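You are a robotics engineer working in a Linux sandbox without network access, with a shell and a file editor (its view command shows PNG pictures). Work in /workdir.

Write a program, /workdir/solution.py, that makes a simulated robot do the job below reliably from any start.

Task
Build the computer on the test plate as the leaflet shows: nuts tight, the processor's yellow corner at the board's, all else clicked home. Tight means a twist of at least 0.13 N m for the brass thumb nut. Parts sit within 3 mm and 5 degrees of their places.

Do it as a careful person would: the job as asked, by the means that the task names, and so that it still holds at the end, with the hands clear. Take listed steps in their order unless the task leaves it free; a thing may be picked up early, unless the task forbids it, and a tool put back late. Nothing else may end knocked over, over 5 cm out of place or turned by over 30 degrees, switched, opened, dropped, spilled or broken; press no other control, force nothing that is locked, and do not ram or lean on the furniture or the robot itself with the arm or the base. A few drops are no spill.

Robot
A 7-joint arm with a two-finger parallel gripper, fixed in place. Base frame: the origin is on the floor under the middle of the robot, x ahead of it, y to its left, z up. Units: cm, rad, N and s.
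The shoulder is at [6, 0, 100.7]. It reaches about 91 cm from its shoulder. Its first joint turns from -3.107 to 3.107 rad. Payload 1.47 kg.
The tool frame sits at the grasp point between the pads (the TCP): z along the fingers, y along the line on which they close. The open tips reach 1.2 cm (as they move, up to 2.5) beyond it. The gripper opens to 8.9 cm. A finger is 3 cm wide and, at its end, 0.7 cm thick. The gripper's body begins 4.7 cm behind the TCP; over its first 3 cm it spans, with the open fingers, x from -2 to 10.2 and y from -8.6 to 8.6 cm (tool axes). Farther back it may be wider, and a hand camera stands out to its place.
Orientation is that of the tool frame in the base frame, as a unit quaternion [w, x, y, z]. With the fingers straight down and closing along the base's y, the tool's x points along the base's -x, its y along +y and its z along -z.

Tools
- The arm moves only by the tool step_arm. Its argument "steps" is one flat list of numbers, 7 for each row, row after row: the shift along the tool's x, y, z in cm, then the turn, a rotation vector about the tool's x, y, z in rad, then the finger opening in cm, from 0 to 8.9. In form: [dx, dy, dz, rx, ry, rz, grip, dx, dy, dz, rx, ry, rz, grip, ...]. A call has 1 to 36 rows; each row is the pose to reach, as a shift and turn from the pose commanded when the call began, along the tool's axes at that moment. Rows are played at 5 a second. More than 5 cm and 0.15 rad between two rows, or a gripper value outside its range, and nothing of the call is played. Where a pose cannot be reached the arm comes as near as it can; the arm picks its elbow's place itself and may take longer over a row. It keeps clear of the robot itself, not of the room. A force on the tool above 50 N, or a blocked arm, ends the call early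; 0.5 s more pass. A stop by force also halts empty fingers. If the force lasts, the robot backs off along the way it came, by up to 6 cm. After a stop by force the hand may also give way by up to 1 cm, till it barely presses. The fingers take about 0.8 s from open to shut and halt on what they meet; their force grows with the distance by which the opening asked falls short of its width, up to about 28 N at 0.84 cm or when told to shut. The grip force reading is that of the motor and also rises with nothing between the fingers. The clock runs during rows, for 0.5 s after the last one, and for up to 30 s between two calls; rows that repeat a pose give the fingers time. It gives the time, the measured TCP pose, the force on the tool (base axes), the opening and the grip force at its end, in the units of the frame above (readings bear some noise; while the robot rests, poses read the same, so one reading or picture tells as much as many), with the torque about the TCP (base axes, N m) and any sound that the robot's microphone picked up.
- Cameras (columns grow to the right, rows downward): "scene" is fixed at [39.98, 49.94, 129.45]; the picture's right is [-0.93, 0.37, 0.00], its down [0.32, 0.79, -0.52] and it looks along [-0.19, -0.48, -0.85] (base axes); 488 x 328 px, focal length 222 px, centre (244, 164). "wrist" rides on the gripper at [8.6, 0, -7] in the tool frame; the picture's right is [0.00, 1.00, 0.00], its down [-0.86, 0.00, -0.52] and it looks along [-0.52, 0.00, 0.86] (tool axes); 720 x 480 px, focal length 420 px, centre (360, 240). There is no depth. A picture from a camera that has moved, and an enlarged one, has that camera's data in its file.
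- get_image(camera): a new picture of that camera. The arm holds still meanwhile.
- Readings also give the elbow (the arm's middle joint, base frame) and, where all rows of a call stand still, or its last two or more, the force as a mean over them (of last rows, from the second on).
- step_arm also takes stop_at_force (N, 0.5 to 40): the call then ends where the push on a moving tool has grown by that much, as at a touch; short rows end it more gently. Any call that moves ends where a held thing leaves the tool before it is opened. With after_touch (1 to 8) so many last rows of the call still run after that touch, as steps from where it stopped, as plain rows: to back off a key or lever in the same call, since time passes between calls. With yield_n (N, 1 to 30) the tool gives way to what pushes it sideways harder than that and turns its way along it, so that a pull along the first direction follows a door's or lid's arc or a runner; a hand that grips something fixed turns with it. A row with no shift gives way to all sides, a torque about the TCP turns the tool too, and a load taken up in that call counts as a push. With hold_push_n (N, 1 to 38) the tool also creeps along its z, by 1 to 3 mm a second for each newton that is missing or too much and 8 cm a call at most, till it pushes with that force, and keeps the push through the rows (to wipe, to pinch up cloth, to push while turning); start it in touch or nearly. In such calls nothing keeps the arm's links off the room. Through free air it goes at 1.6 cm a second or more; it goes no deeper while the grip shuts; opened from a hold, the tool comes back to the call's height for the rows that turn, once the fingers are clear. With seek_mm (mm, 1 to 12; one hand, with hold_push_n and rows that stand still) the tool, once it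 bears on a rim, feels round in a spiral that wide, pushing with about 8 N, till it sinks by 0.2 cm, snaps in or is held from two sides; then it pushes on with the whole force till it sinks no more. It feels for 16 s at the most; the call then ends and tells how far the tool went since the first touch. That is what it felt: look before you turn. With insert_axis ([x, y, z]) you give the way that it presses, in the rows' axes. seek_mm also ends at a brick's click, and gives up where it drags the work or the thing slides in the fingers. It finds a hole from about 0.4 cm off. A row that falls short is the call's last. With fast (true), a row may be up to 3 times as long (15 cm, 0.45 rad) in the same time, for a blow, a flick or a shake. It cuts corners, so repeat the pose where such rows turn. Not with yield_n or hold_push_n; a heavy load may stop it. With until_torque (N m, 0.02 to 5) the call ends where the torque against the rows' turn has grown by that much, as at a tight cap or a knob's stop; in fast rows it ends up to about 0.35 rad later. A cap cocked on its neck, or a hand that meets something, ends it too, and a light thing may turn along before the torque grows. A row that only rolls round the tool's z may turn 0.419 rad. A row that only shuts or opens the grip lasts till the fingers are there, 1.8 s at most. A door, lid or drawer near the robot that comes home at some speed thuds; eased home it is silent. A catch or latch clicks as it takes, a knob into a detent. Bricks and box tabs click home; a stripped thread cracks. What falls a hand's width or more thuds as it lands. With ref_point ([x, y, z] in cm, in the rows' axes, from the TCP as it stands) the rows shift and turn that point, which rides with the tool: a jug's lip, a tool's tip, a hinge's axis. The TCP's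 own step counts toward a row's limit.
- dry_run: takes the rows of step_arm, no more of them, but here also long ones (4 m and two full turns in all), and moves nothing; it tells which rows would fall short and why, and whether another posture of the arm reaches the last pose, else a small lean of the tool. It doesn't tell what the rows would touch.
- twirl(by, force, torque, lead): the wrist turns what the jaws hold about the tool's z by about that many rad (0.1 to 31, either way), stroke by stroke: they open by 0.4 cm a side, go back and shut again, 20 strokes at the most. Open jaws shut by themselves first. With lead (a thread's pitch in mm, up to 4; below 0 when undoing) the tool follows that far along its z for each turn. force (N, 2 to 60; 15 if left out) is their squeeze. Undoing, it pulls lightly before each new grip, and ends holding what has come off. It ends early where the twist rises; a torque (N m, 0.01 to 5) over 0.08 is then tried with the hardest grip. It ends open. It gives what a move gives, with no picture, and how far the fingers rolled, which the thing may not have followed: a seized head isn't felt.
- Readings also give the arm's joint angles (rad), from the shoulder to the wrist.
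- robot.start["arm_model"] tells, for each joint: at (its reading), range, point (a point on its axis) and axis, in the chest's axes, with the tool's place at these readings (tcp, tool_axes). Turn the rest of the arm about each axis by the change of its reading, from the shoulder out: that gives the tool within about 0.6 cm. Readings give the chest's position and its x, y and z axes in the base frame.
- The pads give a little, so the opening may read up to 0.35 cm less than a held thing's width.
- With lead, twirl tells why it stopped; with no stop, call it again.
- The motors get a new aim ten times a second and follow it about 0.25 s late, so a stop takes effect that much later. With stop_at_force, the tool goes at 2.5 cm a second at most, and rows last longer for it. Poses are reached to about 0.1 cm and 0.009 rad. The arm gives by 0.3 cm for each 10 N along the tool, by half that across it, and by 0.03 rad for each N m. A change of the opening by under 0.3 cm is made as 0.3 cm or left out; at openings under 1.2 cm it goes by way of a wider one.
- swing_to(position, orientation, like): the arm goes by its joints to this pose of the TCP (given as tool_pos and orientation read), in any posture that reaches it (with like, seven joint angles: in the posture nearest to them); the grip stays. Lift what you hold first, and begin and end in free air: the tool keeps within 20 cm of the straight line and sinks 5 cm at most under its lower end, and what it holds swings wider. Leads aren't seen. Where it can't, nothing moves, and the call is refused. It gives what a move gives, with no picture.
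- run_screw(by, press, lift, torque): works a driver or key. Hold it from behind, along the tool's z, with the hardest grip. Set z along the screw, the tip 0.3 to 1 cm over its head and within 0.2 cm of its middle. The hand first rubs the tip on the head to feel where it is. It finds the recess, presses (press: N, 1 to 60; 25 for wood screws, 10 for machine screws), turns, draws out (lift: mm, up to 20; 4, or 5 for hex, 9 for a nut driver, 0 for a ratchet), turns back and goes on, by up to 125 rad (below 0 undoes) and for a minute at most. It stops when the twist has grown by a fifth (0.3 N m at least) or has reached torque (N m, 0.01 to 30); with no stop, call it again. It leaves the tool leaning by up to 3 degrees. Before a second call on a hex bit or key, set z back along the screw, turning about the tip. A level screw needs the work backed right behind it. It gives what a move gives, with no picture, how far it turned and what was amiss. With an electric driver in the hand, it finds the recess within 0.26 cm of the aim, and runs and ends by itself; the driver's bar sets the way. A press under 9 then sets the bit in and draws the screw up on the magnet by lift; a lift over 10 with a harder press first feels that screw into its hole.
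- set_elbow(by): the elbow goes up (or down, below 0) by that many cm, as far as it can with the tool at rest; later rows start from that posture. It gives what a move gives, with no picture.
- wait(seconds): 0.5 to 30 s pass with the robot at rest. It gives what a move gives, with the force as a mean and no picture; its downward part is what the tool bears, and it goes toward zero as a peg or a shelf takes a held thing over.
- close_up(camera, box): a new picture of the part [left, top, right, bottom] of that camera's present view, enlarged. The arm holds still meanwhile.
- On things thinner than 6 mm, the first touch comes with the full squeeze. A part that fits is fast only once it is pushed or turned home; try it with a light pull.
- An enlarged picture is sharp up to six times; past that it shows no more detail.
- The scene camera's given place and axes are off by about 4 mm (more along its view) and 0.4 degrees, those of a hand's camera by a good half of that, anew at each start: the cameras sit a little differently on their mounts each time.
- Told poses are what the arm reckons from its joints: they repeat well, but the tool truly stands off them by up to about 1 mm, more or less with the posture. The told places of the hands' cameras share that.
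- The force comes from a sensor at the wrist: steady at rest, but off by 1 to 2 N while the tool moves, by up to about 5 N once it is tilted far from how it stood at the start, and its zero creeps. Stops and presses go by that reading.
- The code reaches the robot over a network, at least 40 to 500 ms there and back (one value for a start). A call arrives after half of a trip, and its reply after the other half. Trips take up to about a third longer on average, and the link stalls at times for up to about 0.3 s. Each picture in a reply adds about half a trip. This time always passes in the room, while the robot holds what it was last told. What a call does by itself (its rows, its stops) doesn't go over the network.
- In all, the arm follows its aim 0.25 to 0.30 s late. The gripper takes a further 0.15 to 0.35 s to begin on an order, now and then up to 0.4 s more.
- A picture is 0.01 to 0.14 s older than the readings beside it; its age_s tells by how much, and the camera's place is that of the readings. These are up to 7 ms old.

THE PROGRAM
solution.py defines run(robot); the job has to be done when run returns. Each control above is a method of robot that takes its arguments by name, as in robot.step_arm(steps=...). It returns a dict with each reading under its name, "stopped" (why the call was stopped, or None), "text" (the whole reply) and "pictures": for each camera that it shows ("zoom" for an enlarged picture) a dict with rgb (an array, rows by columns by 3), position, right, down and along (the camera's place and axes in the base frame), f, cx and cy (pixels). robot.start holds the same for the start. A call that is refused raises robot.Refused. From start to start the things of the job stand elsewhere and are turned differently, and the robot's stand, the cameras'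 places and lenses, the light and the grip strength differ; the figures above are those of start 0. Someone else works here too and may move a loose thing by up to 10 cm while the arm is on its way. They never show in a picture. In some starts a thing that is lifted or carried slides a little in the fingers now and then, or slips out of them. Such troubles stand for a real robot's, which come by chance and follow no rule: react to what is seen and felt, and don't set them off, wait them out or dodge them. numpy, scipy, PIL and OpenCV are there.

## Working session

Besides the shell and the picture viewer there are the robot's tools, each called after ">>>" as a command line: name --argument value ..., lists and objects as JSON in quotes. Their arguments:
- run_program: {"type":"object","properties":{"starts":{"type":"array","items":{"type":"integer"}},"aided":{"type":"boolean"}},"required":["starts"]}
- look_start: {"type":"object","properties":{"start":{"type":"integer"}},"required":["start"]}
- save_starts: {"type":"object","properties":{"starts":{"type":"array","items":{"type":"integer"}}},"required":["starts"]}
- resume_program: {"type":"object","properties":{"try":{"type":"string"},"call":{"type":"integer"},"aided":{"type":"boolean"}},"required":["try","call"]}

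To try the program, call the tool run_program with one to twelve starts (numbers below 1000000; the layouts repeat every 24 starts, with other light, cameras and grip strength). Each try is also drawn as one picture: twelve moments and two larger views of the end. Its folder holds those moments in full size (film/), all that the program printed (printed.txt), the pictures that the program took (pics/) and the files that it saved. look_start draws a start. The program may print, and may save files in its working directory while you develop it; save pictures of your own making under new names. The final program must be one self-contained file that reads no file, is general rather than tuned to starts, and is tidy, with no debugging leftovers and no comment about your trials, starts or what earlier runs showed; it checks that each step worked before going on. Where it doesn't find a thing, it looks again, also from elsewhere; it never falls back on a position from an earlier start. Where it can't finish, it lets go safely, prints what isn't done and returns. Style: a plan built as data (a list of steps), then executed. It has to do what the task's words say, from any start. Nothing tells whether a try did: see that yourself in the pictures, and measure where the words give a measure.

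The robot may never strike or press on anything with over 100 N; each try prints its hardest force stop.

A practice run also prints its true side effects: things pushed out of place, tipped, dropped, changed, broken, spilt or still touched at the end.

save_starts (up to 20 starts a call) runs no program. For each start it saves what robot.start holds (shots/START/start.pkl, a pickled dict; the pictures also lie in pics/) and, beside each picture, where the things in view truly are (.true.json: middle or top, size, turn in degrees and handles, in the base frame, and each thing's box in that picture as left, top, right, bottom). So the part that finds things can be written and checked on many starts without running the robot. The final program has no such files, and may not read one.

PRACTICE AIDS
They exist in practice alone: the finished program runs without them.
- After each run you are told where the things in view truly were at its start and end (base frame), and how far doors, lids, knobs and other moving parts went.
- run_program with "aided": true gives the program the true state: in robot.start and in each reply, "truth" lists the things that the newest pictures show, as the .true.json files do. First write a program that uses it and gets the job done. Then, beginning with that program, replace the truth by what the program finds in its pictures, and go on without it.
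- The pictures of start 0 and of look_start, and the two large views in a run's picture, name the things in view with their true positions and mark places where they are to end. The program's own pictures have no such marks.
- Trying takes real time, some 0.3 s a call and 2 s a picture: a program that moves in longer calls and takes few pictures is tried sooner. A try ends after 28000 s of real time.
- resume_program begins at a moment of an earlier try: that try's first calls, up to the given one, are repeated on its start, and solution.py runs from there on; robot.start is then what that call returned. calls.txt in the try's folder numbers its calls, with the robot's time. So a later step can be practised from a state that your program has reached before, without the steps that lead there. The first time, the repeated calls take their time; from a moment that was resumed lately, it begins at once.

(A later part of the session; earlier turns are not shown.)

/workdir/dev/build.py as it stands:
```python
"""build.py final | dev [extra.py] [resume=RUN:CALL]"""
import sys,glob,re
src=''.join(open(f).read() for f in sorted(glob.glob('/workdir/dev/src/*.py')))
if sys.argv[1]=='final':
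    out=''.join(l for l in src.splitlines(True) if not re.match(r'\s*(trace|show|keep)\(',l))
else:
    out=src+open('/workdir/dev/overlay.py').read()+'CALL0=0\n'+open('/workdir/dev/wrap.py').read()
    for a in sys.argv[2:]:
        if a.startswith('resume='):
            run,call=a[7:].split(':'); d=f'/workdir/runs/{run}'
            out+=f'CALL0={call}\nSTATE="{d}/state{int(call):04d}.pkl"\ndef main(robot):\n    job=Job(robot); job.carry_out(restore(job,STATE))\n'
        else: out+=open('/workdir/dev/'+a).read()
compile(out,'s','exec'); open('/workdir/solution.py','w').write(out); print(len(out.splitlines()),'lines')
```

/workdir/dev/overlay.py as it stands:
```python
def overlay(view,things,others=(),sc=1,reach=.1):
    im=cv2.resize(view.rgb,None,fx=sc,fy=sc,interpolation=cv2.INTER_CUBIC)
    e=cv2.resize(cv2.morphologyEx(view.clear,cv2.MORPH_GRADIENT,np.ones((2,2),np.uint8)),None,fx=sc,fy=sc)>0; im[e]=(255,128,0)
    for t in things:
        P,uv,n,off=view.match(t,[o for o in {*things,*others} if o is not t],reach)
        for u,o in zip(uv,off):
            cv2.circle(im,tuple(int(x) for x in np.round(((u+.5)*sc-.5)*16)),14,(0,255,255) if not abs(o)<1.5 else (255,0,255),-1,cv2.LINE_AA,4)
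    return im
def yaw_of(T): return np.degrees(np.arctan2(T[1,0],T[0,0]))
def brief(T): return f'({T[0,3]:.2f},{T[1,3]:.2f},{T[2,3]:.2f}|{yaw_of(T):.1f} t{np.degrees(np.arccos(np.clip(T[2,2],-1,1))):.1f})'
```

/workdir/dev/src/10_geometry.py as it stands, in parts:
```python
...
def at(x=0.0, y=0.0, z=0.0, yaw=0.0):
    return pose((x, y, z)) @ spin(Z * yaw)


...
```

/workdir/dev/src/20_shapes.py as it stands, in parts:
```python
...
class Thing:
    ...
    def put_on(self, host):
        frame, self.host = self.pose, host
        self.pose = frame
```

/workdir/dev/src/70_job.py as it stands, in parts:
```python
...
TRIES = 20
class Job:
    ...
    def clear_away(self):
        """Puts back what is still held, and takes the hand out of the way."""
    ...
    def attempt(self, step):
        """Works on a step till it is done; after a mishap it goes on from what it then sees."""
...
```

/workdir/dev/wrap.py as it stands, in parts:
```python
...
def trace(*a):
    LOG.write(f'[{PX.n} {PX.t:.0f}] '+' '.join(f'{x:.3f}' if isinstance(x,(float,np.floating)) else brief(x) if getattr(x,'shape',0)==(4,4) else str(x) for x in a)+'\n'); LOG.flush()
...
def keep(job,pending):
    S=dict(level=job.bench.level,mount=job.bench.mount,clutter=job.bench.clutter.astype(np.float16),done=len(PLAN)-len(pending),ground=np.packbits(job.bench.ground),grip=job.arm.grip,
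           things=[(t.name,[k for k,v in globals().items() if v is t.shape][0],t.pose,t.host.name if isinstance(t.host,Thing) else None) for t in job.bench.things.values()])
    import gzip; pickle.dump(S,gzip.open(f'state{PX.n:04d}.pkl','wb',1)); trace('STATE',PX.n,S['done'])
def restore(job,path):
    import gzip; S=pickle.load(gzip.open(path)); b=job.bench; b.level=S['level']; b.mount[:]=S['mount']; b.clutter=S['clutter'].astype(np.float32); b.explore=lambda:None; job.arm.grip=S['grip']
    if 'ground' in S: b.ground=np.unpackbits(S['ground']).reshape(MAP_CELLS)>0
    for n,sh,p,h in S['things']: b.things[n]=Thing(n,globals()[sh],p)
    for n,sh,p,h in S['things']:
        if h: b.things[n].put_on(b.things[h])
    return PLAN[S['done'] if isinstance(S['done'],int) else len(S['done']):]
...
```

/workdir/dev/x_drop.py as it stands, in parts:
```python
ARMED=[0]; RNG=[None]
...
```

```bash
cd /workdir/dev; awk '/^\[526 /{f=1} f{print; n++} n>60{exit}' /workdir/runs/059_start138/log.txt | grep -v "see refit\|see confirm" | cut -c1-260; cat src/40_arm.py | sed -n 1,212p
```

```text
[526 1015] confirm motherboard 0.956 [ 0.01  0.03 -0.01]
[526 1015] refit processor 0.991
[526 1015] SEATED processor 0.991 [ 0.   -0.02  0.01] [0. 0. 0.] 0
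[526 1015] STATE 526 6
[531 1023] refit coin cell 0.982
[531 1023] plan coin cell to 0 cost 1.970 2.001 ahead 0.000 direct 3.971
[531 1023] move [66.63 -0.05 78.31  0.   -0.   -0.11] [66.62  0.44 79.17 -0.    0.   -0.12] 2.000 True 0.000 False
[537 1033] feel 0.019
[540 1036] refit coin cell 0.990
[544 1042] grip 2.000 2.000 [0.02 0.03 0.1 ] [-0.06  0.15  0.36]
[545 1044] lift False [-0.4  0.   0.2]
[550 1054] TROUBLE coin cell DROPPED
[551 1054]    see trouble coin cell (68.34,23.59,83.58|-166.1 t0.4)  true-est=[ 0.06  0.02 -7.94] yaw=-41.0 tilt=68
[556 1061] refit motherboard 0.918
[556 1061] LOST coin cell
[575 1097] scrutinised [(0.44, '(77.13,32.19,76.20|-174.4 t90.0)'), (0.34, '(77.46,32.29,76.21|-174.7 t91.0)'), (0.34, '(77.46,32.29,76.21|5.3 t91.0)')]
[575 1097] print [16.41]
[575 1097]    see found  (77.44,32.24,76.20|-174.4 t90.0) 
[586 1118] scrutinised [(0.52, '(75.41,31.54,76.99|-63.5 t45.0)'), (0.52, '(75.31,31.74,77.21|-63.5 t135.0)'), (0.32, '(75.31,31.47,77.18|-62.6 t43.7)')]
[586 1118] print [0.62]
[586 1118]    see found  (75.31,31.74,77.21|-63.5 t135.0) 
[613 1170] scrutinised [(0.4, '(49.07,23.79,76.09|-0.0 t0.0)'), (0.42, '(49.06,23.94,75.98|10.2 t14.6)'), (0.38, '(49.02,23.77,76.29|0.3 t169.1)')]
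[613 1170] print [0.72]
[613 1170]    see found  (49.07,23.79,76.41|-0.0 t180.0) 
[623 1185] scrutinised []
[665 1244] scrutinised [(0.02, '(78.57,-16.14,75.02|-178.7 t90.0)'), (-0.02, '(78.57,-16.14,75.02|-178.7 t90.0)'), (-0.06, '(78.31,-15.17,75.38|-73.6 t88.6)')]
[665 1244] print [0.]
[665 1244]    see found  (78.89,-16.12,75.02|-178.7 t90.0) 
[666 1248] REFUSED
[668 1258]    ! ["out of reach, approached as far as the arm can: row 3 (row 3: the arm would meet the robot's body; short by 2."]
[668 1258] TROUBLE coin cell the arm was stopped on its way: it fell short
[669 1258]    see trouble coin cell (68.34,23.59,83.58|-166.1 t0.4) 
[675 1268] refit motherboard 0.908
[675 1268] LOST coin cell
[694 1302] scrutinised [(0.17, '(73.85,31.20,77.12|-22.6 t96.8)'), (0.15, '(74.12,31.38,77.08|-22.6 t83.2)'), (0.15, '(73.85,31.20,77.12|157.4 t96.8)')]
[694 1302] print [0.]
[694 1302]    see found  (73.85,31.20,77.12|-22.6 t96.8) 
[705 1322] scrutinised [(0.36, '(75.47,31.89,78.03|111.5 t70.1)'), (0.36, '(75.30,31.64,78.13|-68.5 t109.9)'), (0.36, '(75.30,31.64,78.13|-68.5 t109.9)')]
[705 1322] print [0.91]
[705 1322]    see found  (75.30,31.64,78.13|111.5 t109.9) 
[729 1368] scrutinised [(0.33, '(77.08,32.19,75.97|-59.3 t91.3)'), (0.36, '(75.48,31.57,77.51|-78.7 t36.8)'), (0.36, '(76.96,32.08,75.92|152.5 t90.0)')]
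[729 1368] print [3.12]
[729 1368]    see found  (77.08,32.19,75.97|-59.3 t91.3) 
[744 1395] scrutinised [(0.42, '(49.13,23.81,76.30|179.3 t168.1)'), (0.44, '(49.19,23.83,75.99|24.4 t11.9)'), (0.41, '(49.10,23.79,76.09|-0.0 t0.0)')]
[744 1395] print [0.67]
[744 1395]    see found  (49.13,23.81,76.30|179.3 t168.1) 
[783 1446] scrutinised [(0.41, '(72.42,28.20,78.11|145.8 t87.1)'), (0.41, '(72.11,28.14,78.13|145.8 t92.9)'), (0.41, '(72.12,28.13,78.14|-46.8 t91.9)')]
[783 1446] print [61.72]
[783 1446]    see found  (72.42,28.20,78.11|145.8 t87.1) 
[796 1465] scrutinised [(0.56, '(70.84,40.14,77.28|-147.0 t90.0)'), (0.49, '(71.37,40.04,77.81|37.6 t90.0)'), (0.47, '(71.30,40.00,77.96|38.5 t90.0)')]
[796 1465] print [34.38]
[796 1465]    see found  (70.84,40.14,77.28|-147.0 t90.0) 
[809 1483] REFUSED
[836 1524] scrutinised [(0.58, '(70.78,40.13,77.28|28.7 t90.0)'), (0.54, '(70.83,40.16,77.13|29.2 t90.0)'), (0.45, '(71.36,40.04,77.81|11.2 t90.0)')]
[836 1524] print [23.05]

# ------------------------------------------------------------------ the arm

SHOULDER = np.array([6, 0, 100.7])
UPPER_ARM, FOREARM, REACH = 29.77, 35.96, 64.8
WRIST, CRANK = 24.68, 7.6             # from the TCP back along the tool's axis, and from there aside to the wrist
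GIVE_ALONG, GIVE_ACROSS = 0.03, 0.015  # cm for each newton


class Trouble(Exception):
    """Something did not go as planned."""


def hand(heading, tilt=0.0):
    """The fingers down and the camera toward the heading; then the fingers tilted that way."""
    return at(yaw=heading) @ spin(-Y * tilt) @ spin(X * np.pi)


def bearing(points):
    offsets = np.asarray(points) - SHOULDER
    return np.arctan2(offsets[..., 1], offsets[..., 0])


def stretch(tools):
    """How far the arm has to stretch for these tool poses."""
    axes = tools[..., :3, 2]
    wrists = tools[..., :3, 3] - WRIST * axes - SHOULDER
    along = (wrists * axes).sum(axis=-1)
    return np.hypot(np.linalg.norm(wrists - along[..., None] * axes, axis=-1) - CRANK, along)


def to_polar(tools):
    """Radius, bearing, height, lean (two components) and roll of tool poses, seen from the shoulder."""
    x, z, position = tools[..., :3, 0], tools[..., :3, 2], tools[..., :3, 3]
    turn = bearing(position)
    level_x = x + x[..., 2:] / (1 - z[..., 2:] + 1e-9) * (z - Z)
    lean, toward = np.arccos(np.clip(-z[..., 2], -1, 1)), np.arctan2(z[..., 1], z[..., 0]) - turn
    return np.stack([np.linalg.norm((position - SHOULDER)[..., :2], axis=-1), turn, position[..., 2],
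                     lean * np.sin(toward), -lean * np.cos(toward),
                     wrap(np.arctan2(level_x[..., 1], level_x[..., 0]) - turn)], axis=-1)


def from_polar(rows):
    radius, turn, height, lean_x, lean_y, roll = np.transpose(rows)
    tools = np.tile(np.eye(4), (len(rows), 1, 1))
    turns = [np.outer(turn, Z), np.outer(lean_x, X) + np.outer(lean_y, Y), np.outer(roll, Z), X * np.pi]
    first, second, third, last = (Rotation.from_rotvec(vectors).as_matrix() for vectors in turns)
    tools[:, :3, :3] = first @ second @ third @ last
    tools[:, :3, 3] = np.c_[SHOULDER[0] + radius * np.cos(turn), radius * np.sin(turn), height]
    return tools


def posture(tools):
    """Joint angles close to those that reach tool poses with the elbow straight over the arm."""
    _, turn, _, _, lean_y, roll = np.moveaxis(to_polar(tools), -1, 0)
    x, y, z = np.moveaxis(tools[..., :3, 3] - WRIST * tools[..., :3, 2] - SHOULDER, -1, 0)
    out, up = np.hypot(x, y) - CRANK * np.cos(lean_y), z + CRANK * np.sin(lean_y)
    bend = np.arccos(np.clip((out ** 2 + up ** 2 - UPPER_ARM ** 2 - FOREARM ** 2) / (2 * UPPER_ARM * FOREARM), -1, 1))
    shoulder = np.arctan2(out, up) - np.arctan2(FOREARM * np.sin(bend), UPPER_ARM + FOREARM * np.cos(bend)) - 0.18
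    elbow, heading = bend + 0.39, np.arctan2(y, x)
    return np.stack([heading, shoulder, 0 * x, elbow, 0 * x, np.pi - shoulder - elbow + lean_y, heading - turn - roll], axis=-1)


def swing_path(ends, shares):
    """The polar poses that the tool goes through when the joints turn evenly between two of them."""
    first, last = posture(from_polar(ends))
    turn, shoulder, _, elbow, _, wrist, _ = (first + shares[:, None] * (last - first)).T
    upper, lower, lean = shoulder + 0.18, shoulder + elbow - 0.21, shoulder + elbow + wrist - np.pi
    radius = UPPER_ARM * np.sin(upper) + FOREARM * np.sin(lower) + CRANK * np.cos(lean) - WRIST * np.sin(lean)
    rise = UPPER_ARM * np.cos(upper) + FOREARM * np.cos(lower) - CRANK * np.sin(lean) - WRIST * np.cos(lean)
    return np.c_[radius, turn, SHOULDER[2] + rise, 0 * turn, lean, np.interp(shares, (0, 1), ends[:, 5])]


def strain(tools):
    """How awkward these tool poses are for the arm; infinite where it cannot take them.

    With both the shoulder and the wrist straight it loses a freedom and does not hold still."""
    lean_x, lean_y, roll = np.moveaxis(to_polar(tools), -1, 0)[3:]
    lean, reach = np.hypot(lean_x, lean_y), stretch(tools)
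    bent = np.linalg.norm(posture(tools)[..., [1, 5]], axis=-1)
    cost = (0.15 * np.maximum(reach - 61, 0) ** 2 + 0.1 * np.maximum(26 - reach, 0) ** 2
            + 0.1 * roll ** 2 + 4 * lean ** 2 + 10 * lean_x ** 2 + 20 * np.maximum(0.3 - bent, 0))
    return np.where((19 < reach) & (reach < REACH) & (lean < 1.07) & (abs(roll) < 2.8 - 0.6 * lean) & (bent > 0.16),
                    cost, np.inf)


def pulled_in(tool):
    """The tool pose, moved toward the shoulder until it is in easy reach."""
    while stretch(tool) > REACH - 0.7:
        tool = pose(0.3 * unit((SHOULDER - tool[:3, 3]) * (1, 1, 0))) @ tool
    return tool


class Arm:
    """The robot's controls, in terms of tool poses."""

    def __init__(self, robot):
        self.robot, self.snaps = robot, 0
        self.read(robot.start, np.eye(4))
        self.grip = min(self.gap, 8.9)

    def read(self, reply, aim):
        """Takes the readings, and the pose commanded as far as they bear it out."""
        self.pose = pose(reply["tool_pos"], Rotation.from_quat(np.roll(reply["orientation"], -1)).as_matrix())
        self.gap, self.joints, self.stopped = reply["finger_gap"], reply["joint angles"], reply.get("stopped")
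        self.force = np.array(reply.get("mean force", reply["ft_force"]))
        self.torque = np.array(reply["wrist_torque"])
        self.snaps += sum(line.count("snap") + line.count("click")
                          for line in reply.get("text", "").splitlines() if line.startswith("heard"))
        distance, angle = apart(aim, self.pose)
        self.aim = aim if distance < 0.15 and angle < 0.012 and not self.stopped else self.pose

    @property
    def askew(self):
        """Whether the elbow or the wrist has drifted out of the arm's upright plane."""
        return abs(self.joints[2]) > 0.6 or abs(self.joints[4]) > 1

    @property
    def polar(self):
        row = to_polar(self.aim)
        row[5] = wrap(row[5] + self.joints[6]) - self.joints[6]
        return row

    def give(self, force):
        """How far the tool yields to a force."""
        axis = self.pose[:3, 2]
        return GIVE_ACROSS * force + (GIVE_ALONG - GIVE_ACROSS) * axis * (axis @ force)

    def play(self, tools, **options):
        """Goes through these tool poses, one a row, unless something stops the arm."""
        for first in range(0, len(tools), 30):
            rows = tools[first:first + 30]
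            steps = [np.r_[shift[:3, 3], turn_of(shift), self.grip] for shift in inverse(self.aim) @ rows]
            try:
                self.read(self.robot.step_arm(steps=np.ravel(steps).tolist(), **options), rows[-1])
            except self.robot.Refused as refusal:
                raise Trouble(f"a move was refused: {refusal}") from refusal
            if not self.stopped and apart(self.pose, rows[-1])[0] > 1.5:
                self.stopped = "it fell short"
            if self.stopped:
                return

    def must_arrive(self):
        if self.stopped:
            raise Trouble(f"the arm was stopped on its way: {self.stopped}")

    def follow(self, path, pace):
        """Moves along rows of polar coordinates, at so many cm a row, easing in and out."""
        tools = from_polar(path)
        lengths = [max(distance / pace, angle / min(0.13, pace / 25))
                   for distance, angle in map(apart, tools[:-1], tools[1:])]
        progress = np.cumsum([0, *lengths])
        if progress[-1] > 0.01:
            speeds = np.ones(int(progress[-1]) + 3)
            speeds[[0, -1]], speeds[[1, -2]] = 0.3, 0.7
            marks = np.cumsum(speeds) / speeds.sum() * progress[-1]
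            self.play(from_polar(np.transpose([np.interp(marks, progress, column) for column in path.T])))
            self.must_arrive()

    def tool_at(self, joints):
        model, frame = self.robot.start["arm_model"], pose(SHOULDER * Z)
        for angle, reading, axis, point in zip(joints, model["at"], model["axis"], model["point"]):
            frame = frame @ turned(np.eye(4), np.multiply(axis, angle - reading), point)
        return frame @ pose(model["tcp"], np.transpose(model["tool_axes"]))

    def swing(self, tool, joints):
        """Goes to a pose by the joints, in the posture nearest to these; tells whether it could."""
        try:
            self.read(self.robot.swing_to(
                position=tool[:3, 3].tolist(), like=joints.tolist(),
                orientation=np.roll(Rotation.from_matrix(tool[:3, :3]).as_quat(), 1).tolist()), tool)
        except self.robot.Refused:
            trace('REFUSED')
            return False
        self.must_arrive()
        return True

    def unwind(self, tool):
        """Brings the elbow back over the arm on the way to a pose; if need be in stages, with the forearm raised."""
        if self.swing(tool, posture(tool)):
            return
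        raised = np.array(self.joints)
        raised[[1, 3, 4, 5]] = -0.15, 1.6, 0, 1.2
        for goal in (raised, posture(tool)):
            start = np.array(self.joints)
            for joints in start + spaced(abs(goal - start).max(), 0.6)[1:, None] * (goal - start):
                self.swing(self.tool_at(joints), joints)
        self.glide(tool)

    def line(self, goal, pace):
        """Poses on the straight way to a pose near by."""
        distance, angle = apart(self.aim, goal)
        start, turn = self.aim, turn_of(goal @ inverse(self.aim))
        return [pose(share * (goal - start)[:3, 3]) @ turned(start, share * turn, start[:3, 3])
                for share in [*spaced(max(distance / pace, angle / 0.08), 1)[1:], 1]]

    def glide(self, goal, pace=1.0):
        self.play(self.line(goal, pace))
        self.must_arrive()

    def probe(self, shift, force, pace=0.15):
        """Moves by this shift at the most; tells whether a push of this force stopped it."""
        self.play(self.line(pose(shift) @ self.aim, pace), stop_at_force=force)
        return bool(self.stopped)

    def rest(self, rows=2, **options):
        self.play([self.aim] * rows, **options)

        if opening != self.grip:
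            self.grip = opening
            self.rest()
```

```bash
cd /workdir/dev; cat t_resc.py; (timeout 250 python3 t_resc.py 059_ 0 > /tmp/a0 2>&1 & timeout 250 python3 t_resc.py 059_ 1 > /tmp/a1 2>&1; wait); cat /tmp/a0 /tmp/a1 | cut -c1-200 | head -50; awk '/^\[696 /{f=1} f{print; n++} n>22{exit}' /workdir/runs/059_start141/log.txt | grep "STATE\|TROUBLE\|trouble" | cut -c1-200; cat wrap.py | head -70
```

```text
from cases import *
P=[]
def tr(*a):
    if a[0]=='rescue': P[:]=['cost %.0f/%.0f w%.1f o%.1f d%.2f'%a[1:6],a[6].round(1),a[7]]
lib.trace=tr
for i,C in enumerate(c for c in cases(sys.argv[1]) if (not sys.argv[3:] and 8<c['tilt']<175 and abs(c['tilt']-90)>3) or c['id'] in sys.argv[3:]):
    if i%2!=int(sys.argv[2]): continue
    b,part,V=setup(C); t0=time.time(); P.clear()
    H=b.scrutinise(part.shape,V,[],C['c']+C['err'])
    if not H: print(C['id'],part.name[:12],C['tilt'],'NONE'); continue
    q,g=H[0]; part.pose=by_print(g,V) if g.shape in PRINTS else g.pose; del b.fallen[part.name]
    sunk=np.subtract([b.level,*b.supports(part.centre)],place(part.pose,part.shape.outline)[:,2].min()); part.pose=pose(sunk[sunk<.35].max(initial=0)*Z)@part.pose
    step=[s for s in PLAN if s.part==part.name][0]; goal=b.things[step.host].pose@step.seat; job=Job.__new__(Job); job.bench=b; T=b.terrain(part); t1=time.time()
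    m=plan_move(part,goal,job.stops(part,goal),T,[])
    try: plan_rescue(part,b.free_spots(part,2),T,[])
    except Trouble: P[:]=['NO RESCUE']
    print(C['id'],part.name[:13],'q%.2f t%.0f/%.0f'%(q,np.degrees(np.arccos(np.clip(part.pose[2,2],-1,1))),C['tilt']),'plan' if m else '-',*P,'%.0fs'%(time.time()-t1),flush=True)
133:1636 graphics card q0.70 t49/50 - cost 8/7 w0.3 o1.3 d0.40 [-0.1 -0.6  1. ] 1062 7s
136:1251 second memory q0.81 t26/26 - cost 5/3 w0.6 o1.6 d1.80 [ 0.3 -0.4 -0.4] 1222 8s
137:838 second memory q0.70 t122/80 - 20s
137:1214 second memory q0.61 t122/86 - 20s
137:1690 first memory  q0.83 t108/110 - cost 8/6 w3.2 o4.2 d1.30 [-0.2  0.1  1. ] 2012 13s
138:836 coin cell q0.45 t90/68 - 4s
141:132 first nut q0.70 t56/55 plan cost 3/3 w1.8 o2.8 d1.30 [-0.1  0.1 -0.5] 5286 9s
141:742 first memory  q0.93 t112/114 - cost 15/14 w3.2 o4.2 d0.60 [-0.1 -0.2  1.2] 1832 12s
141:1811 graphics card q0.90 t100/101 plan cost 3/2 w5.8 o6.8 d0.90 [ 0.1 -0.1 -1. ] 1970 8s
136:445 coin cell q0.76 t55/56 - 6s
136:2120 graphics card q0.92 t107/107 - cost 7/6 w5.8 o6.8 d0.60 [-0.1 -0.3  1.4] 1502 8s
137:1009 second memory q0.58 t98/83 - 11s
137:1520 first memory  q0.88 t122/122 - cost 13/10 w2.9 o3.9 d1.80 [-0.2  0.1  1. ] 2710 19s
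137:2032 first memory  q0.89 t101/102 - cost 8/7 w3.2 o4.2 d0.90 [ 0.2  0.1 -1. ] 2114 11s
138:2373 graphics card q0.82 t76/77 - cost 5/4 w5.8 o6.8 d1.30 [-0.2  0.1  1.5] 1576 8s
141:598 fan q0.69 t28/30 plan cost 1/1 w5.0 o6.0 d1.80 [ 0.  -0.  -0.5] 2376 4s
141:1215 dongle q0.83 t107/108 - cost 2/2 w1.7 o2.7 d0.90 [ 0.1 -0.  -0.2] 2498 3s
143:3544 graphics card q0.77 t77/77 - cost 3/3 w5.8 o6.8 d1.30 [ 0.2 -0.2 -0.9] 1626 8s
[696 1262] STATE 696 10
[713 1290] TROUBLE first memory module DROPPED
[714 1290]    see trouble first memory module (59.99,19.29,80.01|-90.6 t0.1)  true-est=[-2.39  1.5  -6.71] yaw=-89.0 tilt=114

# ================= DEV WRAPPER =================
import pickle, time, traceback
np.set_printoptions(precision=2, suppress=True, linewidth=200)
class Proxy:
    def __init__(s, robot):
        s.r=robot; s.n=CALL0; s.Refused=robot.Refused; s.start=robot.start; s.t=0; s.truth={}; s.last=None; s.pics=0
        if 'tool_pos' not in s.start: s.start=robot.wait(seconds=.5); s.n+=1
        if 'arm_model' not in s.start: s.start['arm_model']=pickle.load(open('/workdir/shots/0/start.pkl','rb'))['arm_model']
    def __getattr__(s, name):
        def call(**kw):
            r=getattr(s.r,name)(**kw); s.n+=1; s.t=r.get('time',s.t); s.last=r
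            if name in('get_image','close_up'): s.seen=r.get('truth',[]); s.pics+=1
            else:
                ex=[l[:160] for l in r['text'].split('\n') if l and not l.startswith(('chest','elbow','joint','time','tool_pos','orient','ft_','wrist_','finger_','grasp_','mean'))]
                o={k:v for k,v in kw.items() if k not in('steps','position','orientation','like')}
                CALLS.write(f"{s.n} {s.t} {name} n={len(kw.get('steps',[]))//7} {o} p={r['tool_pos']} F={r.get('mean force',r['ft_force'])} T={r['wrist_torque']} g={r['finger_gap']}/{r['grasp_force']} q={np.array(r['joint angles'])} {ex}\n"); CALLS.flush()
                if any(('heard' in e or 'short' in e or 'left' in e) for e in ex): trace('   !',[e[:110] for e in ex])
            return r
        return call
def trace(*a):
    LOG.write(f'[{PX.n} {PX.t:.0f}] '+' '.join(f'{x:.3f}' if isinstance(x,(float,np.floating)) else brief(x) if getattr(x,'shape',0)==(4,4) else str(x) for x in a)+'\n'); LOG.flush()
TRUE={'plate':'test plate','board':'motherboard','nut':'thumb nut','processor':'processor','cell':'coin cell','sink':'heat sink','fan':'processor fan','memory':'memory','dongle':'dongle','power':'power module','card':'graphics'}
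def truth_of(t):
    k=[v for k,v in TRUE.items() if k in t.name]
    c=place(t.pose,(t.shape.outline.min(0)+t.shape.outline.max(0))/2)
    L=[x for x in getattr(PX,'seen',[]) if k and (x['name'].endswith(k[-1]) or k[-1] in('memory','graphics') and k[-1] in x['name'])]
    if not L: return ''
    x=min(L,key=lambda x:np.linalg.norm(np.array(x['centre'])-c))
    return f" true-est={np.array(x['centre'])-c} yaw={x.get('yaw')} tilt={x.get('tilt')}"
def show(tag,view,things,others=()):
    cv2.imwrite(f'v{PX.n:04d}_{tag}.jpg',overlay(view,things,others)[...,::-1],[cv2.IMWRITE_JPEG_QUALITY,88])
    for t in things: trace('   see',tag,t.name,t.pose,truth_of(t))
def keep(job,pending):
    S=dict(level=job.bench.level,mount=job.bench.mount,clutter=job.bench.clutter.astype(np.float16),done=len(PLAN)-len(pending),ground=np.packbits(job.bench.ground),grip=job.arm.grip,
           things=[(t.name,[k for k,v in globals().items() if v is t.shape][0],t.pose,t.host.name if isinstance(t.host,Thing) else None) for t in job.bench.things.values()])
    import gzip; pickle.dump(S,gzip.open(f'state{PX.n:04d}.pkl','wb',1)); trace('STATE',PX.n,S['done'])
def restore(job,path):
    import gzip; S=pickle.load(gzip.open(path)); b=job.bench; b.level=S['level']; b.mount[:]=S['mount']; b.clutter=S['clutter'].astype(np.float32); b.explore=lambda:None; job.arm.grip=S['grip']
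    if 'ground' in S: b.ground=np.unpackbits(S['ground']).reshape(MAP_CELLS)>0
    for n,sh,p,h in S['things']: b.things[n]=Thing(n,globals()[sh],p)
    for n,sh,p,h in S['things']:
        if h: b.things[n].put_on(b.things[h])
    return PLAN[S['done'] if isinstance(S['done'],int) else len(S['done']):]
real_run=globals().get('run')
def run(robot):
    global PX,LOG,CALLS
    LOG=open('log.txt','w'); CALLS=open('mycalls.txt','w'); PX=Proxy(robot); t0=time.process_time()
    try: main(PX)
    except Exception: trace(traceback.format_exc()); print(traceback.format_exc()[-700:])
    import resource; trace('END cpu',time.process_time()-t0,'pics',PX.pics,'MB',resource.getrusage(0).ru_maxrss//1024); print('end',PX.t)
def main(robot): real_run(robot)
```

```bash
cd /workdir/dev; cat > xb.py <<'EOF'
CALL0=714; TRIES=8
def main(robot):
    RNG[0]=np.random.default_rng(5)
    job=Job(robot); pending=restore(job,STATE); job.arm.grip=0
    part=job.bench.things[pending[0].part]; src=part.pose; part.put_on(None); part.pose=at(60,19.3,80,yaw=-1.58); job.bench.fallen[part.name]=[part.pose,src]
    for i,step in enumerate(pending):
        keep(job,pending[i:]); ARMED[0]=int(i>0)
        try: job.attempt(step)
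        except Trouble as t: trace('GAVE UP',step.part,t); job.clear_away(); job.bench.fallen.pop(step.part,0)
EOF
python3 build.py dev resume=059_start141:696 x_drop.py xb.py
```

```text
2157 lines
```

>>> resume_program --try "059_start141" --call 714 --aided true

```text
start 141: the program ran to its end; ended at 2707 s after 648 calls; force stops 0; side effects: none; picture: runs/060_start141/film.png
truly, at the start (base frame, cm): test plate middle [68.5, 34.1, 75.5], turned -89.0 degrees; motherboard middle [63.3, 61.3, 78.1], turned -70.0 degrees; processor middle [62.0, 1.3, 76.0], turned -91.0 degrees; brass thumb nut middle [54.0, 41.0, 75.0], turned 75.0 degrees; brass thumb nut middle [53.8, 36.8, 75.0], turned -65.0 degrees; brass thumb nut middle [52.7, 27.9, 75.0], turned -44.0 degrees; brass thumb nut middle [48.3, 16.4, 75.0], turned 179.0 degrees; heat sink middle [52.7, 7.2, 75.5], turned 59.0 degrees; processor fan middle [54.6, -6.9, 74.7], turned 82.0 degrees; red memory module middle [61.6, 12.3, 76.4], turned -91.0 degrees; red memory module middle [65.6, 12.2, 76.4], turned -91.0 degrees; yellow power module middle [85.6, 2.4, 74.6], turned -41.0 degrees; purple licence dongle middle [73.7, 1.0, 76.9], turned -91.0 degrees; blue graphics card middle [73.6, 12.0, 77.7], turned 179.0 degrees
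truly, at the end (base frame, cm): test plate middle [68.5, 34.1, 75.5], turned -90.0 degrees; motherboard middle [68.6, 34.2, 77.6], turned -89.0 degrees; processor middle [55.6, 13.5, 74.2], turned -59.0 degrees; brass thumb nut middle [51.3, 22.5, 74.9], turned 109.0 degrees; brass thumb nut middle [53.8, 36.8, 75.0], turned -65.0 degrees; brass thumb nut middle [52.7, 27.9, 75.0], turned -43.0 degrees; brass thumb nut middle [48.3, 16.4, 75.0], turned 179.0 degrees; heat sink middle [54.3, 19.6, 75.5], turned 47.0 degrees; processor fan middle [68.9, 33.3, 77.4], turned 85.0 degrees; red memory module middle [59.3, 20.0, 76.7], turned -68.0 degrees; red memory module middle [61.8, 34.1, 78.0], turned -89.0 degrees; yellow power module middle [70.2, 25.0, 78.2], turned 90.0 degrees; purple licence dongle middle [73.5, 28.0, 78.7], turned -90.0 degrees; blue graphics card middle [69.1, 33.6, 78.7], turned -178.0 degrees; spares box left front ear middle [76.6, -28.6, 74.1], turned to -0.0 degrees (shut 90.0, open 0.0); bulb pack middle [72.2, -14.7, 75.0], turned -92.0 degrees
truly, parts that move: spares box right front ear turns from 90 (shut) to 0 (open) degrees: -0 at the start, -0 to -0 on the way, -0 at the end; spares box left side turns from 90 (shut) to 0 (open) degrees: 0 at the start, 0 to 0 on the way, 0 at the end; spares box left front ear turns from 90 (shut) to 0 (open) degrees: -0 at the start, -0 to -0 on the way, -0 at the end; spares box left back ear turns from 90 (shut) to 0 (open) degrees: 0 at the start, 0 to 0 on the way, 0 at the end
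end 2706.4
```

```bash
cd /workdir/dev; python3 ds2.py 060 1; grep -v "see refit\|see confirm\|\] refit\|\] confirm" /workdir/runs/060_start141/log.txt | head -40 | cut -c1-220
```

```text
141 759 dongle ok D [0/0]
141 826 power modu ok D [90/90] miss [91/90]
141 1015 graphics c FAIL D short [91/90] short
{'ram': [1, 1], 'dongle': [1, 1], 'module': [1, 1], 'card': [0, 1]}
[714 0] STATE 714 10
[714 0] LOST first memory module
[732 1357] scrutinised [(0.95, '(65.52,12.13,74.80|88.5 t0.0)'), (0.95, '(65.52,12.13,74.80|88.5 t0.0)'), (0.93, '(65.52,12.13,74.81|88.5 t0.0)')]
[732 1357] print [0.]
[732 1357]    see found  (65.52,12.13,74.80|-91.5 t0.0) 
[733 1357]    see FOUND first memory module (65.52,12.13,74.84|-91.5 t0.0)  true-est=[ 0.08  0.07 -0.04] yaw=-92.0 tilt=0
[733 1357] plan first memory module to 0 cost 0.181 0.107 ahead 0.000 direct 0.287
[733 1357] move [60.74  0.2  78.91 -0.   -0.    1.34] [65.22  0.55 80.58  0.    0.    1.03] 0.600 True 0.000 False
[740 1379] grip 0.630 0.600 [-0.01  0.02  0.03] [ 0.83 -0.67  0.16]
[741 1381] lift False [ 0.8 -0.5 -0.4]
[746 1388] held first memory module 1.645 [ 0.05 -0.02 -0.13] [-0.19 -6.47 -3.08] 0.600 [1.6  1.65 1.6  1.55 1.17 1.07]
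[746 1388]    see hover first memory module (61.68,34.00,79.63|-89.4 t0.4)  true-est=[ 0.02 -0.01 -0.23] yaw=-90.0 tilt=0
[748 1390] held first memory module 1.600 [ 0.07 -0.02 -0.2 ] [-0.07 -8.15 -3.64] 0.600 [1.55 1.59 1.6  1.56 1.5  1.37]
[748 1390]    see hover first memory module (61.69,34.10,78.44|-89.4 t0.5)  true-est=[ 0.01 -0.01 -0.24] yaw=-90.0 tilt=0
[751 1396] lowered True [-0.03  0.02  0.29] [ 0.51 -0.73  0.55]
[752 1401]    ! ['heard: snap']
[752 1401] pushed None [-1.4 -0.5  6. ] 1
[754 1403] eased [-1.  -1.2  4.2]
[759 1410] SEATED first memory module 0.971 [-0.01 -0.   -0.  ] [ 0.  0. -0.] 1
[759 1410] STATE 759 11
[763 1415] plan dongle to 0 cost 0.475 1.145 ahead 0.000 direct 1.620
[763 1415] move [67.44  0.01 80.18 -0.01 -0.14 -0.05] [72.8   0.39 82.08 -0.05 -0.13 -0.38] 1.700 True 0.000 False
[770 1426] grip 1.710 1.700 [-0.06  0.02 -0.12] [ 0.81 -0.65  0.25]
[771 1428] lift False [ 0.5 -0.6  0.1]
[777 1440] TROUBLE dongle DROPPED
[778 1440]    see trouble dongle (65.09,24.70,79.69|-89.3 t1.7)  true-est=[-0.12  0.06 -3.48] yaw=-82.0 tilt=1
[783 1447] LOST dongle
[801 1504] scrutinised [(0.82, '(65.07,24.66,76.22|-83.4 t0.0)'), (0.82, '(65.07,24.66,76.22|-83.4 t0.0)'), (0.82, '(65.07,24.66,76.22|-83.4 t0.0)')]
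[801 1504]    see found  (65.07,24.66,76.22|-83.4 t0.0) 
[802 1504]    see FOUND dongle (65.07,24.66,76.36|-83.4 t0.0)  true-est=[ 0.03  0.04 -0.16] yaw=-82.0 tilt=0
[802 1504] plan dongle to 0 cost 0.496 1.113 ahead 0.000 direct 1.609
[802 1504] move [63.84  0.4  81.69 -0.04 -0.13 -0.28] [72.73  0.39 82.08 -0.05 -0.13 -0.38] 1.700 True 0.000 False
[810 1531] grip 1.680 1.700 [-0.    0.05  0.  ] [ 1.13 -0.36  0.72]
[811 1533] lift False [ 1.1 -0.4  0.4]
[814 1537] held dongle 0.824 [-0.01 -0.    0.05] [-0.12 -4.09  0.43] 1.680 [0.78 0.82 0.8  0.19 0.19 0.39]
[814 1537]    see hover dongle (73.33,27.90,79.66|-89.7 t0.2)  true-est=[-0.04 -0.01 -0.06] yaw=-90.0 tilt=1
[816 1539] held dongle 0.776 [-0.01 -0.    0.05] [-0.51 -4.83  0.83] 1.680 [ 0.75  0.78  0.75  0.17  0.14 -0.05]
[816 1539]    see hover dongle (73.34,27.99,78.62|-89.7 t0.3)  true-est=[-0.05  0.   -0.12] yaw=-90.0 tilt=1
[819 1544] lowered True [-0.05  0.02  0.79] [ 1.28 -0.16  0.99]
[820 1549]    ! ['the tool went since the first touch: [0.13, 0.05, -0.7]', 'heard: snap', 'stopped in row 8: it sank and bears again, or is held from two sides; the commanded pose is now the measured o']
```

```bash
cd /workdir/dev; awk '/^\[1015 /{f=1} f{print}' /workdir/runs/060_start141/log.txt | grep -v "\] refit\|\] confirm" | cut -c1-260 | head -60
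```

```text
[1015 1913]    see confirm motherboard (68.56,34.15,76.27|-89.4 t0.2)  true-est=[ 0.04  0.05 -0.08] yaw=-89.0 tilt=0
[1015 1913]    see refit power module (70.14,25.02,76.49|-89.8 t0.2)  true-est=[ 0.05 -0.03 -0.09] yaw=90.0 tilt=1
[1015 1913] SEATED power module 0.813 [-0.05 -0.01 -0.  ] [-0.   -0.   -0.01] 3
[1015 1913] STATE 1015 13
[1019 1918]    see refit graphics card (73.84,11.96,74.84|178.2 t0.1)  true-est=[ 0.09  0.03 -0.04] yaw=179.0 tilt=1
[1019 1918] plan graphics card to 0 cost 1.717 1.807 ahead 0.000 direct 3.524
[1019 1918] move [68.83  0.2  81.28 -0.2   0.05 -1.8 ] [74.33  0.58 82.92 -0.11 -0.17 -0.57] 1.000 True 0.000 False
[1023 1926]    see refit graphics card (73.87,11.97,74.84|178.6 t0.1)  true-est=[ 0.06  0.01 -0.04] yaw=179.0 tilt=1
[1027 1933] grip 0.960 1.000 [ 0.   -0.03 -0.03] [ 0.74 -0.86  0.39]
[1028 1935] lift False [ 0.6 -0.7 -0.6]
[1033 1945] TROUBLE graphics card DROPPED
[1034 1945]    see trouble graphics card (59.73,24.84,82.32|-125.2 t10.4)  true-est=[ 3.55  0.25 -7.64] yaw=-86.0 tilt=90
[1039 1951]    see refit motherboard (68.51,34.07,76.28|-89.5 t0.2)  true-est=[ 0.09  0.13 -0.08] yaw=-89.0 tilt=0
[1039 1951] LOST graphics card
[1058 1999] scrutinised [(0.08, '(84.65,29.18,74.09|124.0 t45.0)'), (0.08, '(84.65,29.18,74.09|124.0 t45.0)'), (0.03, '(84.67,29.26,73.97|125.5 t45.0)')]
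[1058 1999]    see found  (84.65,29.18,74.09|124.0 t45.0) 
[1068 2017] scrutinised [(0.31, '(60.18,23.81,76.41|9.3 t90.0)'), (0.29, '(60.25,23.61,76.41|-10.9 t90.0)'), (0.29, '(60.25,23.61,76.41|-10.9 t90.0)')]
[1068 2017]    see found  (60.18,23.81,76.41|9.3 t90.0) 
[1086 2085] scrutinised [(0.27, '(64.49,25.50,76.39|-156.3 t45.0)'), (0.22, '(66.12,20.12,74.87|87.9 t45.0)'), (0.22, '(65.96,20.19,74.90|86.3 t45.0)')]
[1086 2085]    see found  (64.49,25.50,76.39|-156.3 t45.0) 
[1095 2114] scrutinised [(0.32, '(66.28,31.83,76.32|-178.9 t45.0)'), (0.31, '(66.27,31.83,76.38|-178.9 t45.0)'), (0.29, '(66.34,31.98,76.39|-176.3 t45.0)')]
[1095 2114]    see found  (66.28,31.83,76.32|-178.9 t45.0) 
[1107 2135] REFUSED
[1123 2181] REFUSED
[1131 2201] REFUSED
[1134 2208] scrutinised [(0.33, '(84.67,-45.52,74.95|-8.3 t90.0)'), (0.33, '(84.67,-45.52,74.95|-8.3 t90.0)'), (0.28, '(80.26,-45.06,75.85|-7.9 t42.7)')]
[1134 2208]    see found  (84.67,-45.52,74.95|-8.3 t90.0) 
[1135 2214]    ! ['out of reach, approached as far as the arm can: row 6 (row 6: the arm is stretched; short by 2.4 cm and 0.017 ']
[1135 2214] TROUBLE graphics card the arm was stopped on its way: it fell short
[1136 2214]    see trouble graphics card (59.73,24.84,82.32|-125.2 t10.4)  true-est=[ 3.55  0.25 -7.64] yaw=-86.0 tilt=90
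[1138 2217]    ! ['out of reach, approached as far as the arm can: row 2 (row 2: the arm is stretched; short by 0.4 cm and 0.0 ra']
[1139 2219]    ! ['out of reach, approached as far as the arm can: row 1 (row 1: the arm is stretched; short by 0.4 cm and 0.0 ra']
[1143 2226]    see refit motherboard (68.48,34.06,76.28|-89.5 t0.2)  true-est=[ 0.12  0.13 -0.08] yaw=-89.0 tilt=0
[1143 2226] LOST graphics card
[1162 2272] scrutinised [(0.08, '(84.08,29.90,74.08|109.2 t45.0)'), (0.08, '(84.08,29.90,74.08|109.2 t45.0)'), (0.04, '(84.06,29.82,73.81|109.9 t45.0)')]
[1162 2272]    see found  (84.08,29.90,74.08|109.2 t45.0) 
[1172 2290] scrutinised [(0.63, '(60.33,24.42,77.31|-83.5 t91.2)'), (0.66, '(60.34,24.30,77.22|94.1 t90.3)'), (0.23, '(71.36,19.56,76.15|91.0 t52.6)')]
[1172 2290]    see found  (60.33,24.42,77.31|-83.5 t91.2) 
[1173 2290]    see FOUND graphics card (60.33,24.42,77.31|-83.5 t91.2)  true-est=[ 0.05 -0.11 -0.08] yaw=-86.0 tilt=90
[1173 2290] plan graphics card to 49 cost 3.867 1.546 ahead 14.380 direct inf
[1173 2290] move [62.43  0.38 79.58  0.3  -0.07 -1.87] [70.95  0.49 84.01  0.31 -0.16  1.09] 3.800 False 0.000 False
[1177 2321]    see refit graphics card (60.42,24.27,77.32|-84.0 t91.2)  true-est=[-0.04  0.06 -0.09] yaw=-86.0 tilt=90
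[1181 2329] grip 3.810 3.800 [-0.03  0.05 -0.02] [1.16 0.06 1.47]
[1182 2330] lift False [1.1 0.1 0. ]
[1194 2356]    see refit motherboard (68.50,34.07,76.28|-89.5 t0.2)  true-est=[ 0.09  0.12 -0.08] yaw=-89.0 tilt=0
[1197 2359]    see refit graphics card (71.41,33.16,81.15|49.5 t89.9)  true-est=[ 0.59  0.52 -2.88] yaw=-178.0 tilt=90
[1197 2359] LOST graphics card
[1219 2409] scrutinised [(0.18, '(67.36,33.82,83.02|174.4 t175.3)'), (0.18, '(67.36,33.82,83.02|174.4 t175.3)'), (0.24, '(67.42,33.54,76.33|-6.1 t0.0)')]
[1219 2409]    see found  (67.36,33.82,83.02|174.4 t175.3) 
[1232 2435] scrutinised [(0.2, '(65.33,51.38,74.94|87.9 t90.0)'), (0.2, '(65.33,51.38,74.94|87.9 t90.0)'), (0.08, '(65.33,51.38,74.94|87.9 t90.0)')]
[1232 2435]    see found  (65.33,51.38,74.94|87.9 t90.0) 
[1258 2497] scrutinised [(0.27, '(66.61,33.37,82.99|2.5 t178.4)'), (0.27, '(66.61,33.37,82.99|2.5 t178.4)'), (0.22, '(66.51,33.39,76.33|-176.4 t0.0)')]
[1258 2497]    see found  (66.61,33.37,82.99|2.5 t178.4) 
[1268 2522] scrutinised [(0.25, '(73.21,16.73,74.96|100.2 t90.0)'), (0.21, '(72.36,16.66,75.18|104.0 t90.0)'), (0.17, '(74.45,16.68,75.11|118.8 t89.2)')]
[1268 2522]    see found  (73.21,16.73,74.96|100.2 t90.0) 
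[1304 2591] scrutinised [(0.21, '(70.36,16.56,75.65|2.2 t90.0)'), (0.18, '(64.98,17.34,77.72|-82.7 t118.0)'), (0.19, '(66.04,22.36,76.03|-84.2 t91.8)')]
[1304 2591]    see found  (70.36,16.56,75.65|2.2 t90.0) 
[1316 2615] scrutinised [(0.24, '(70.85,32.46,81.14|47.8 t89.8)'), (0.24, '(70.85,32.46,81.14|47.8 t89.8)'), (0.35, '(68.90,33.58,76.38|3.3 t45.0)')]
[1316 2615]    see found  (70.85,32.46,81.14|47.8 t89.8) 
[1356 2703]    ! ['out of reach, approached as far as the arm can: row 10 (row 10: the arm is stretched; short by 2.7 cm and 0.03']
```

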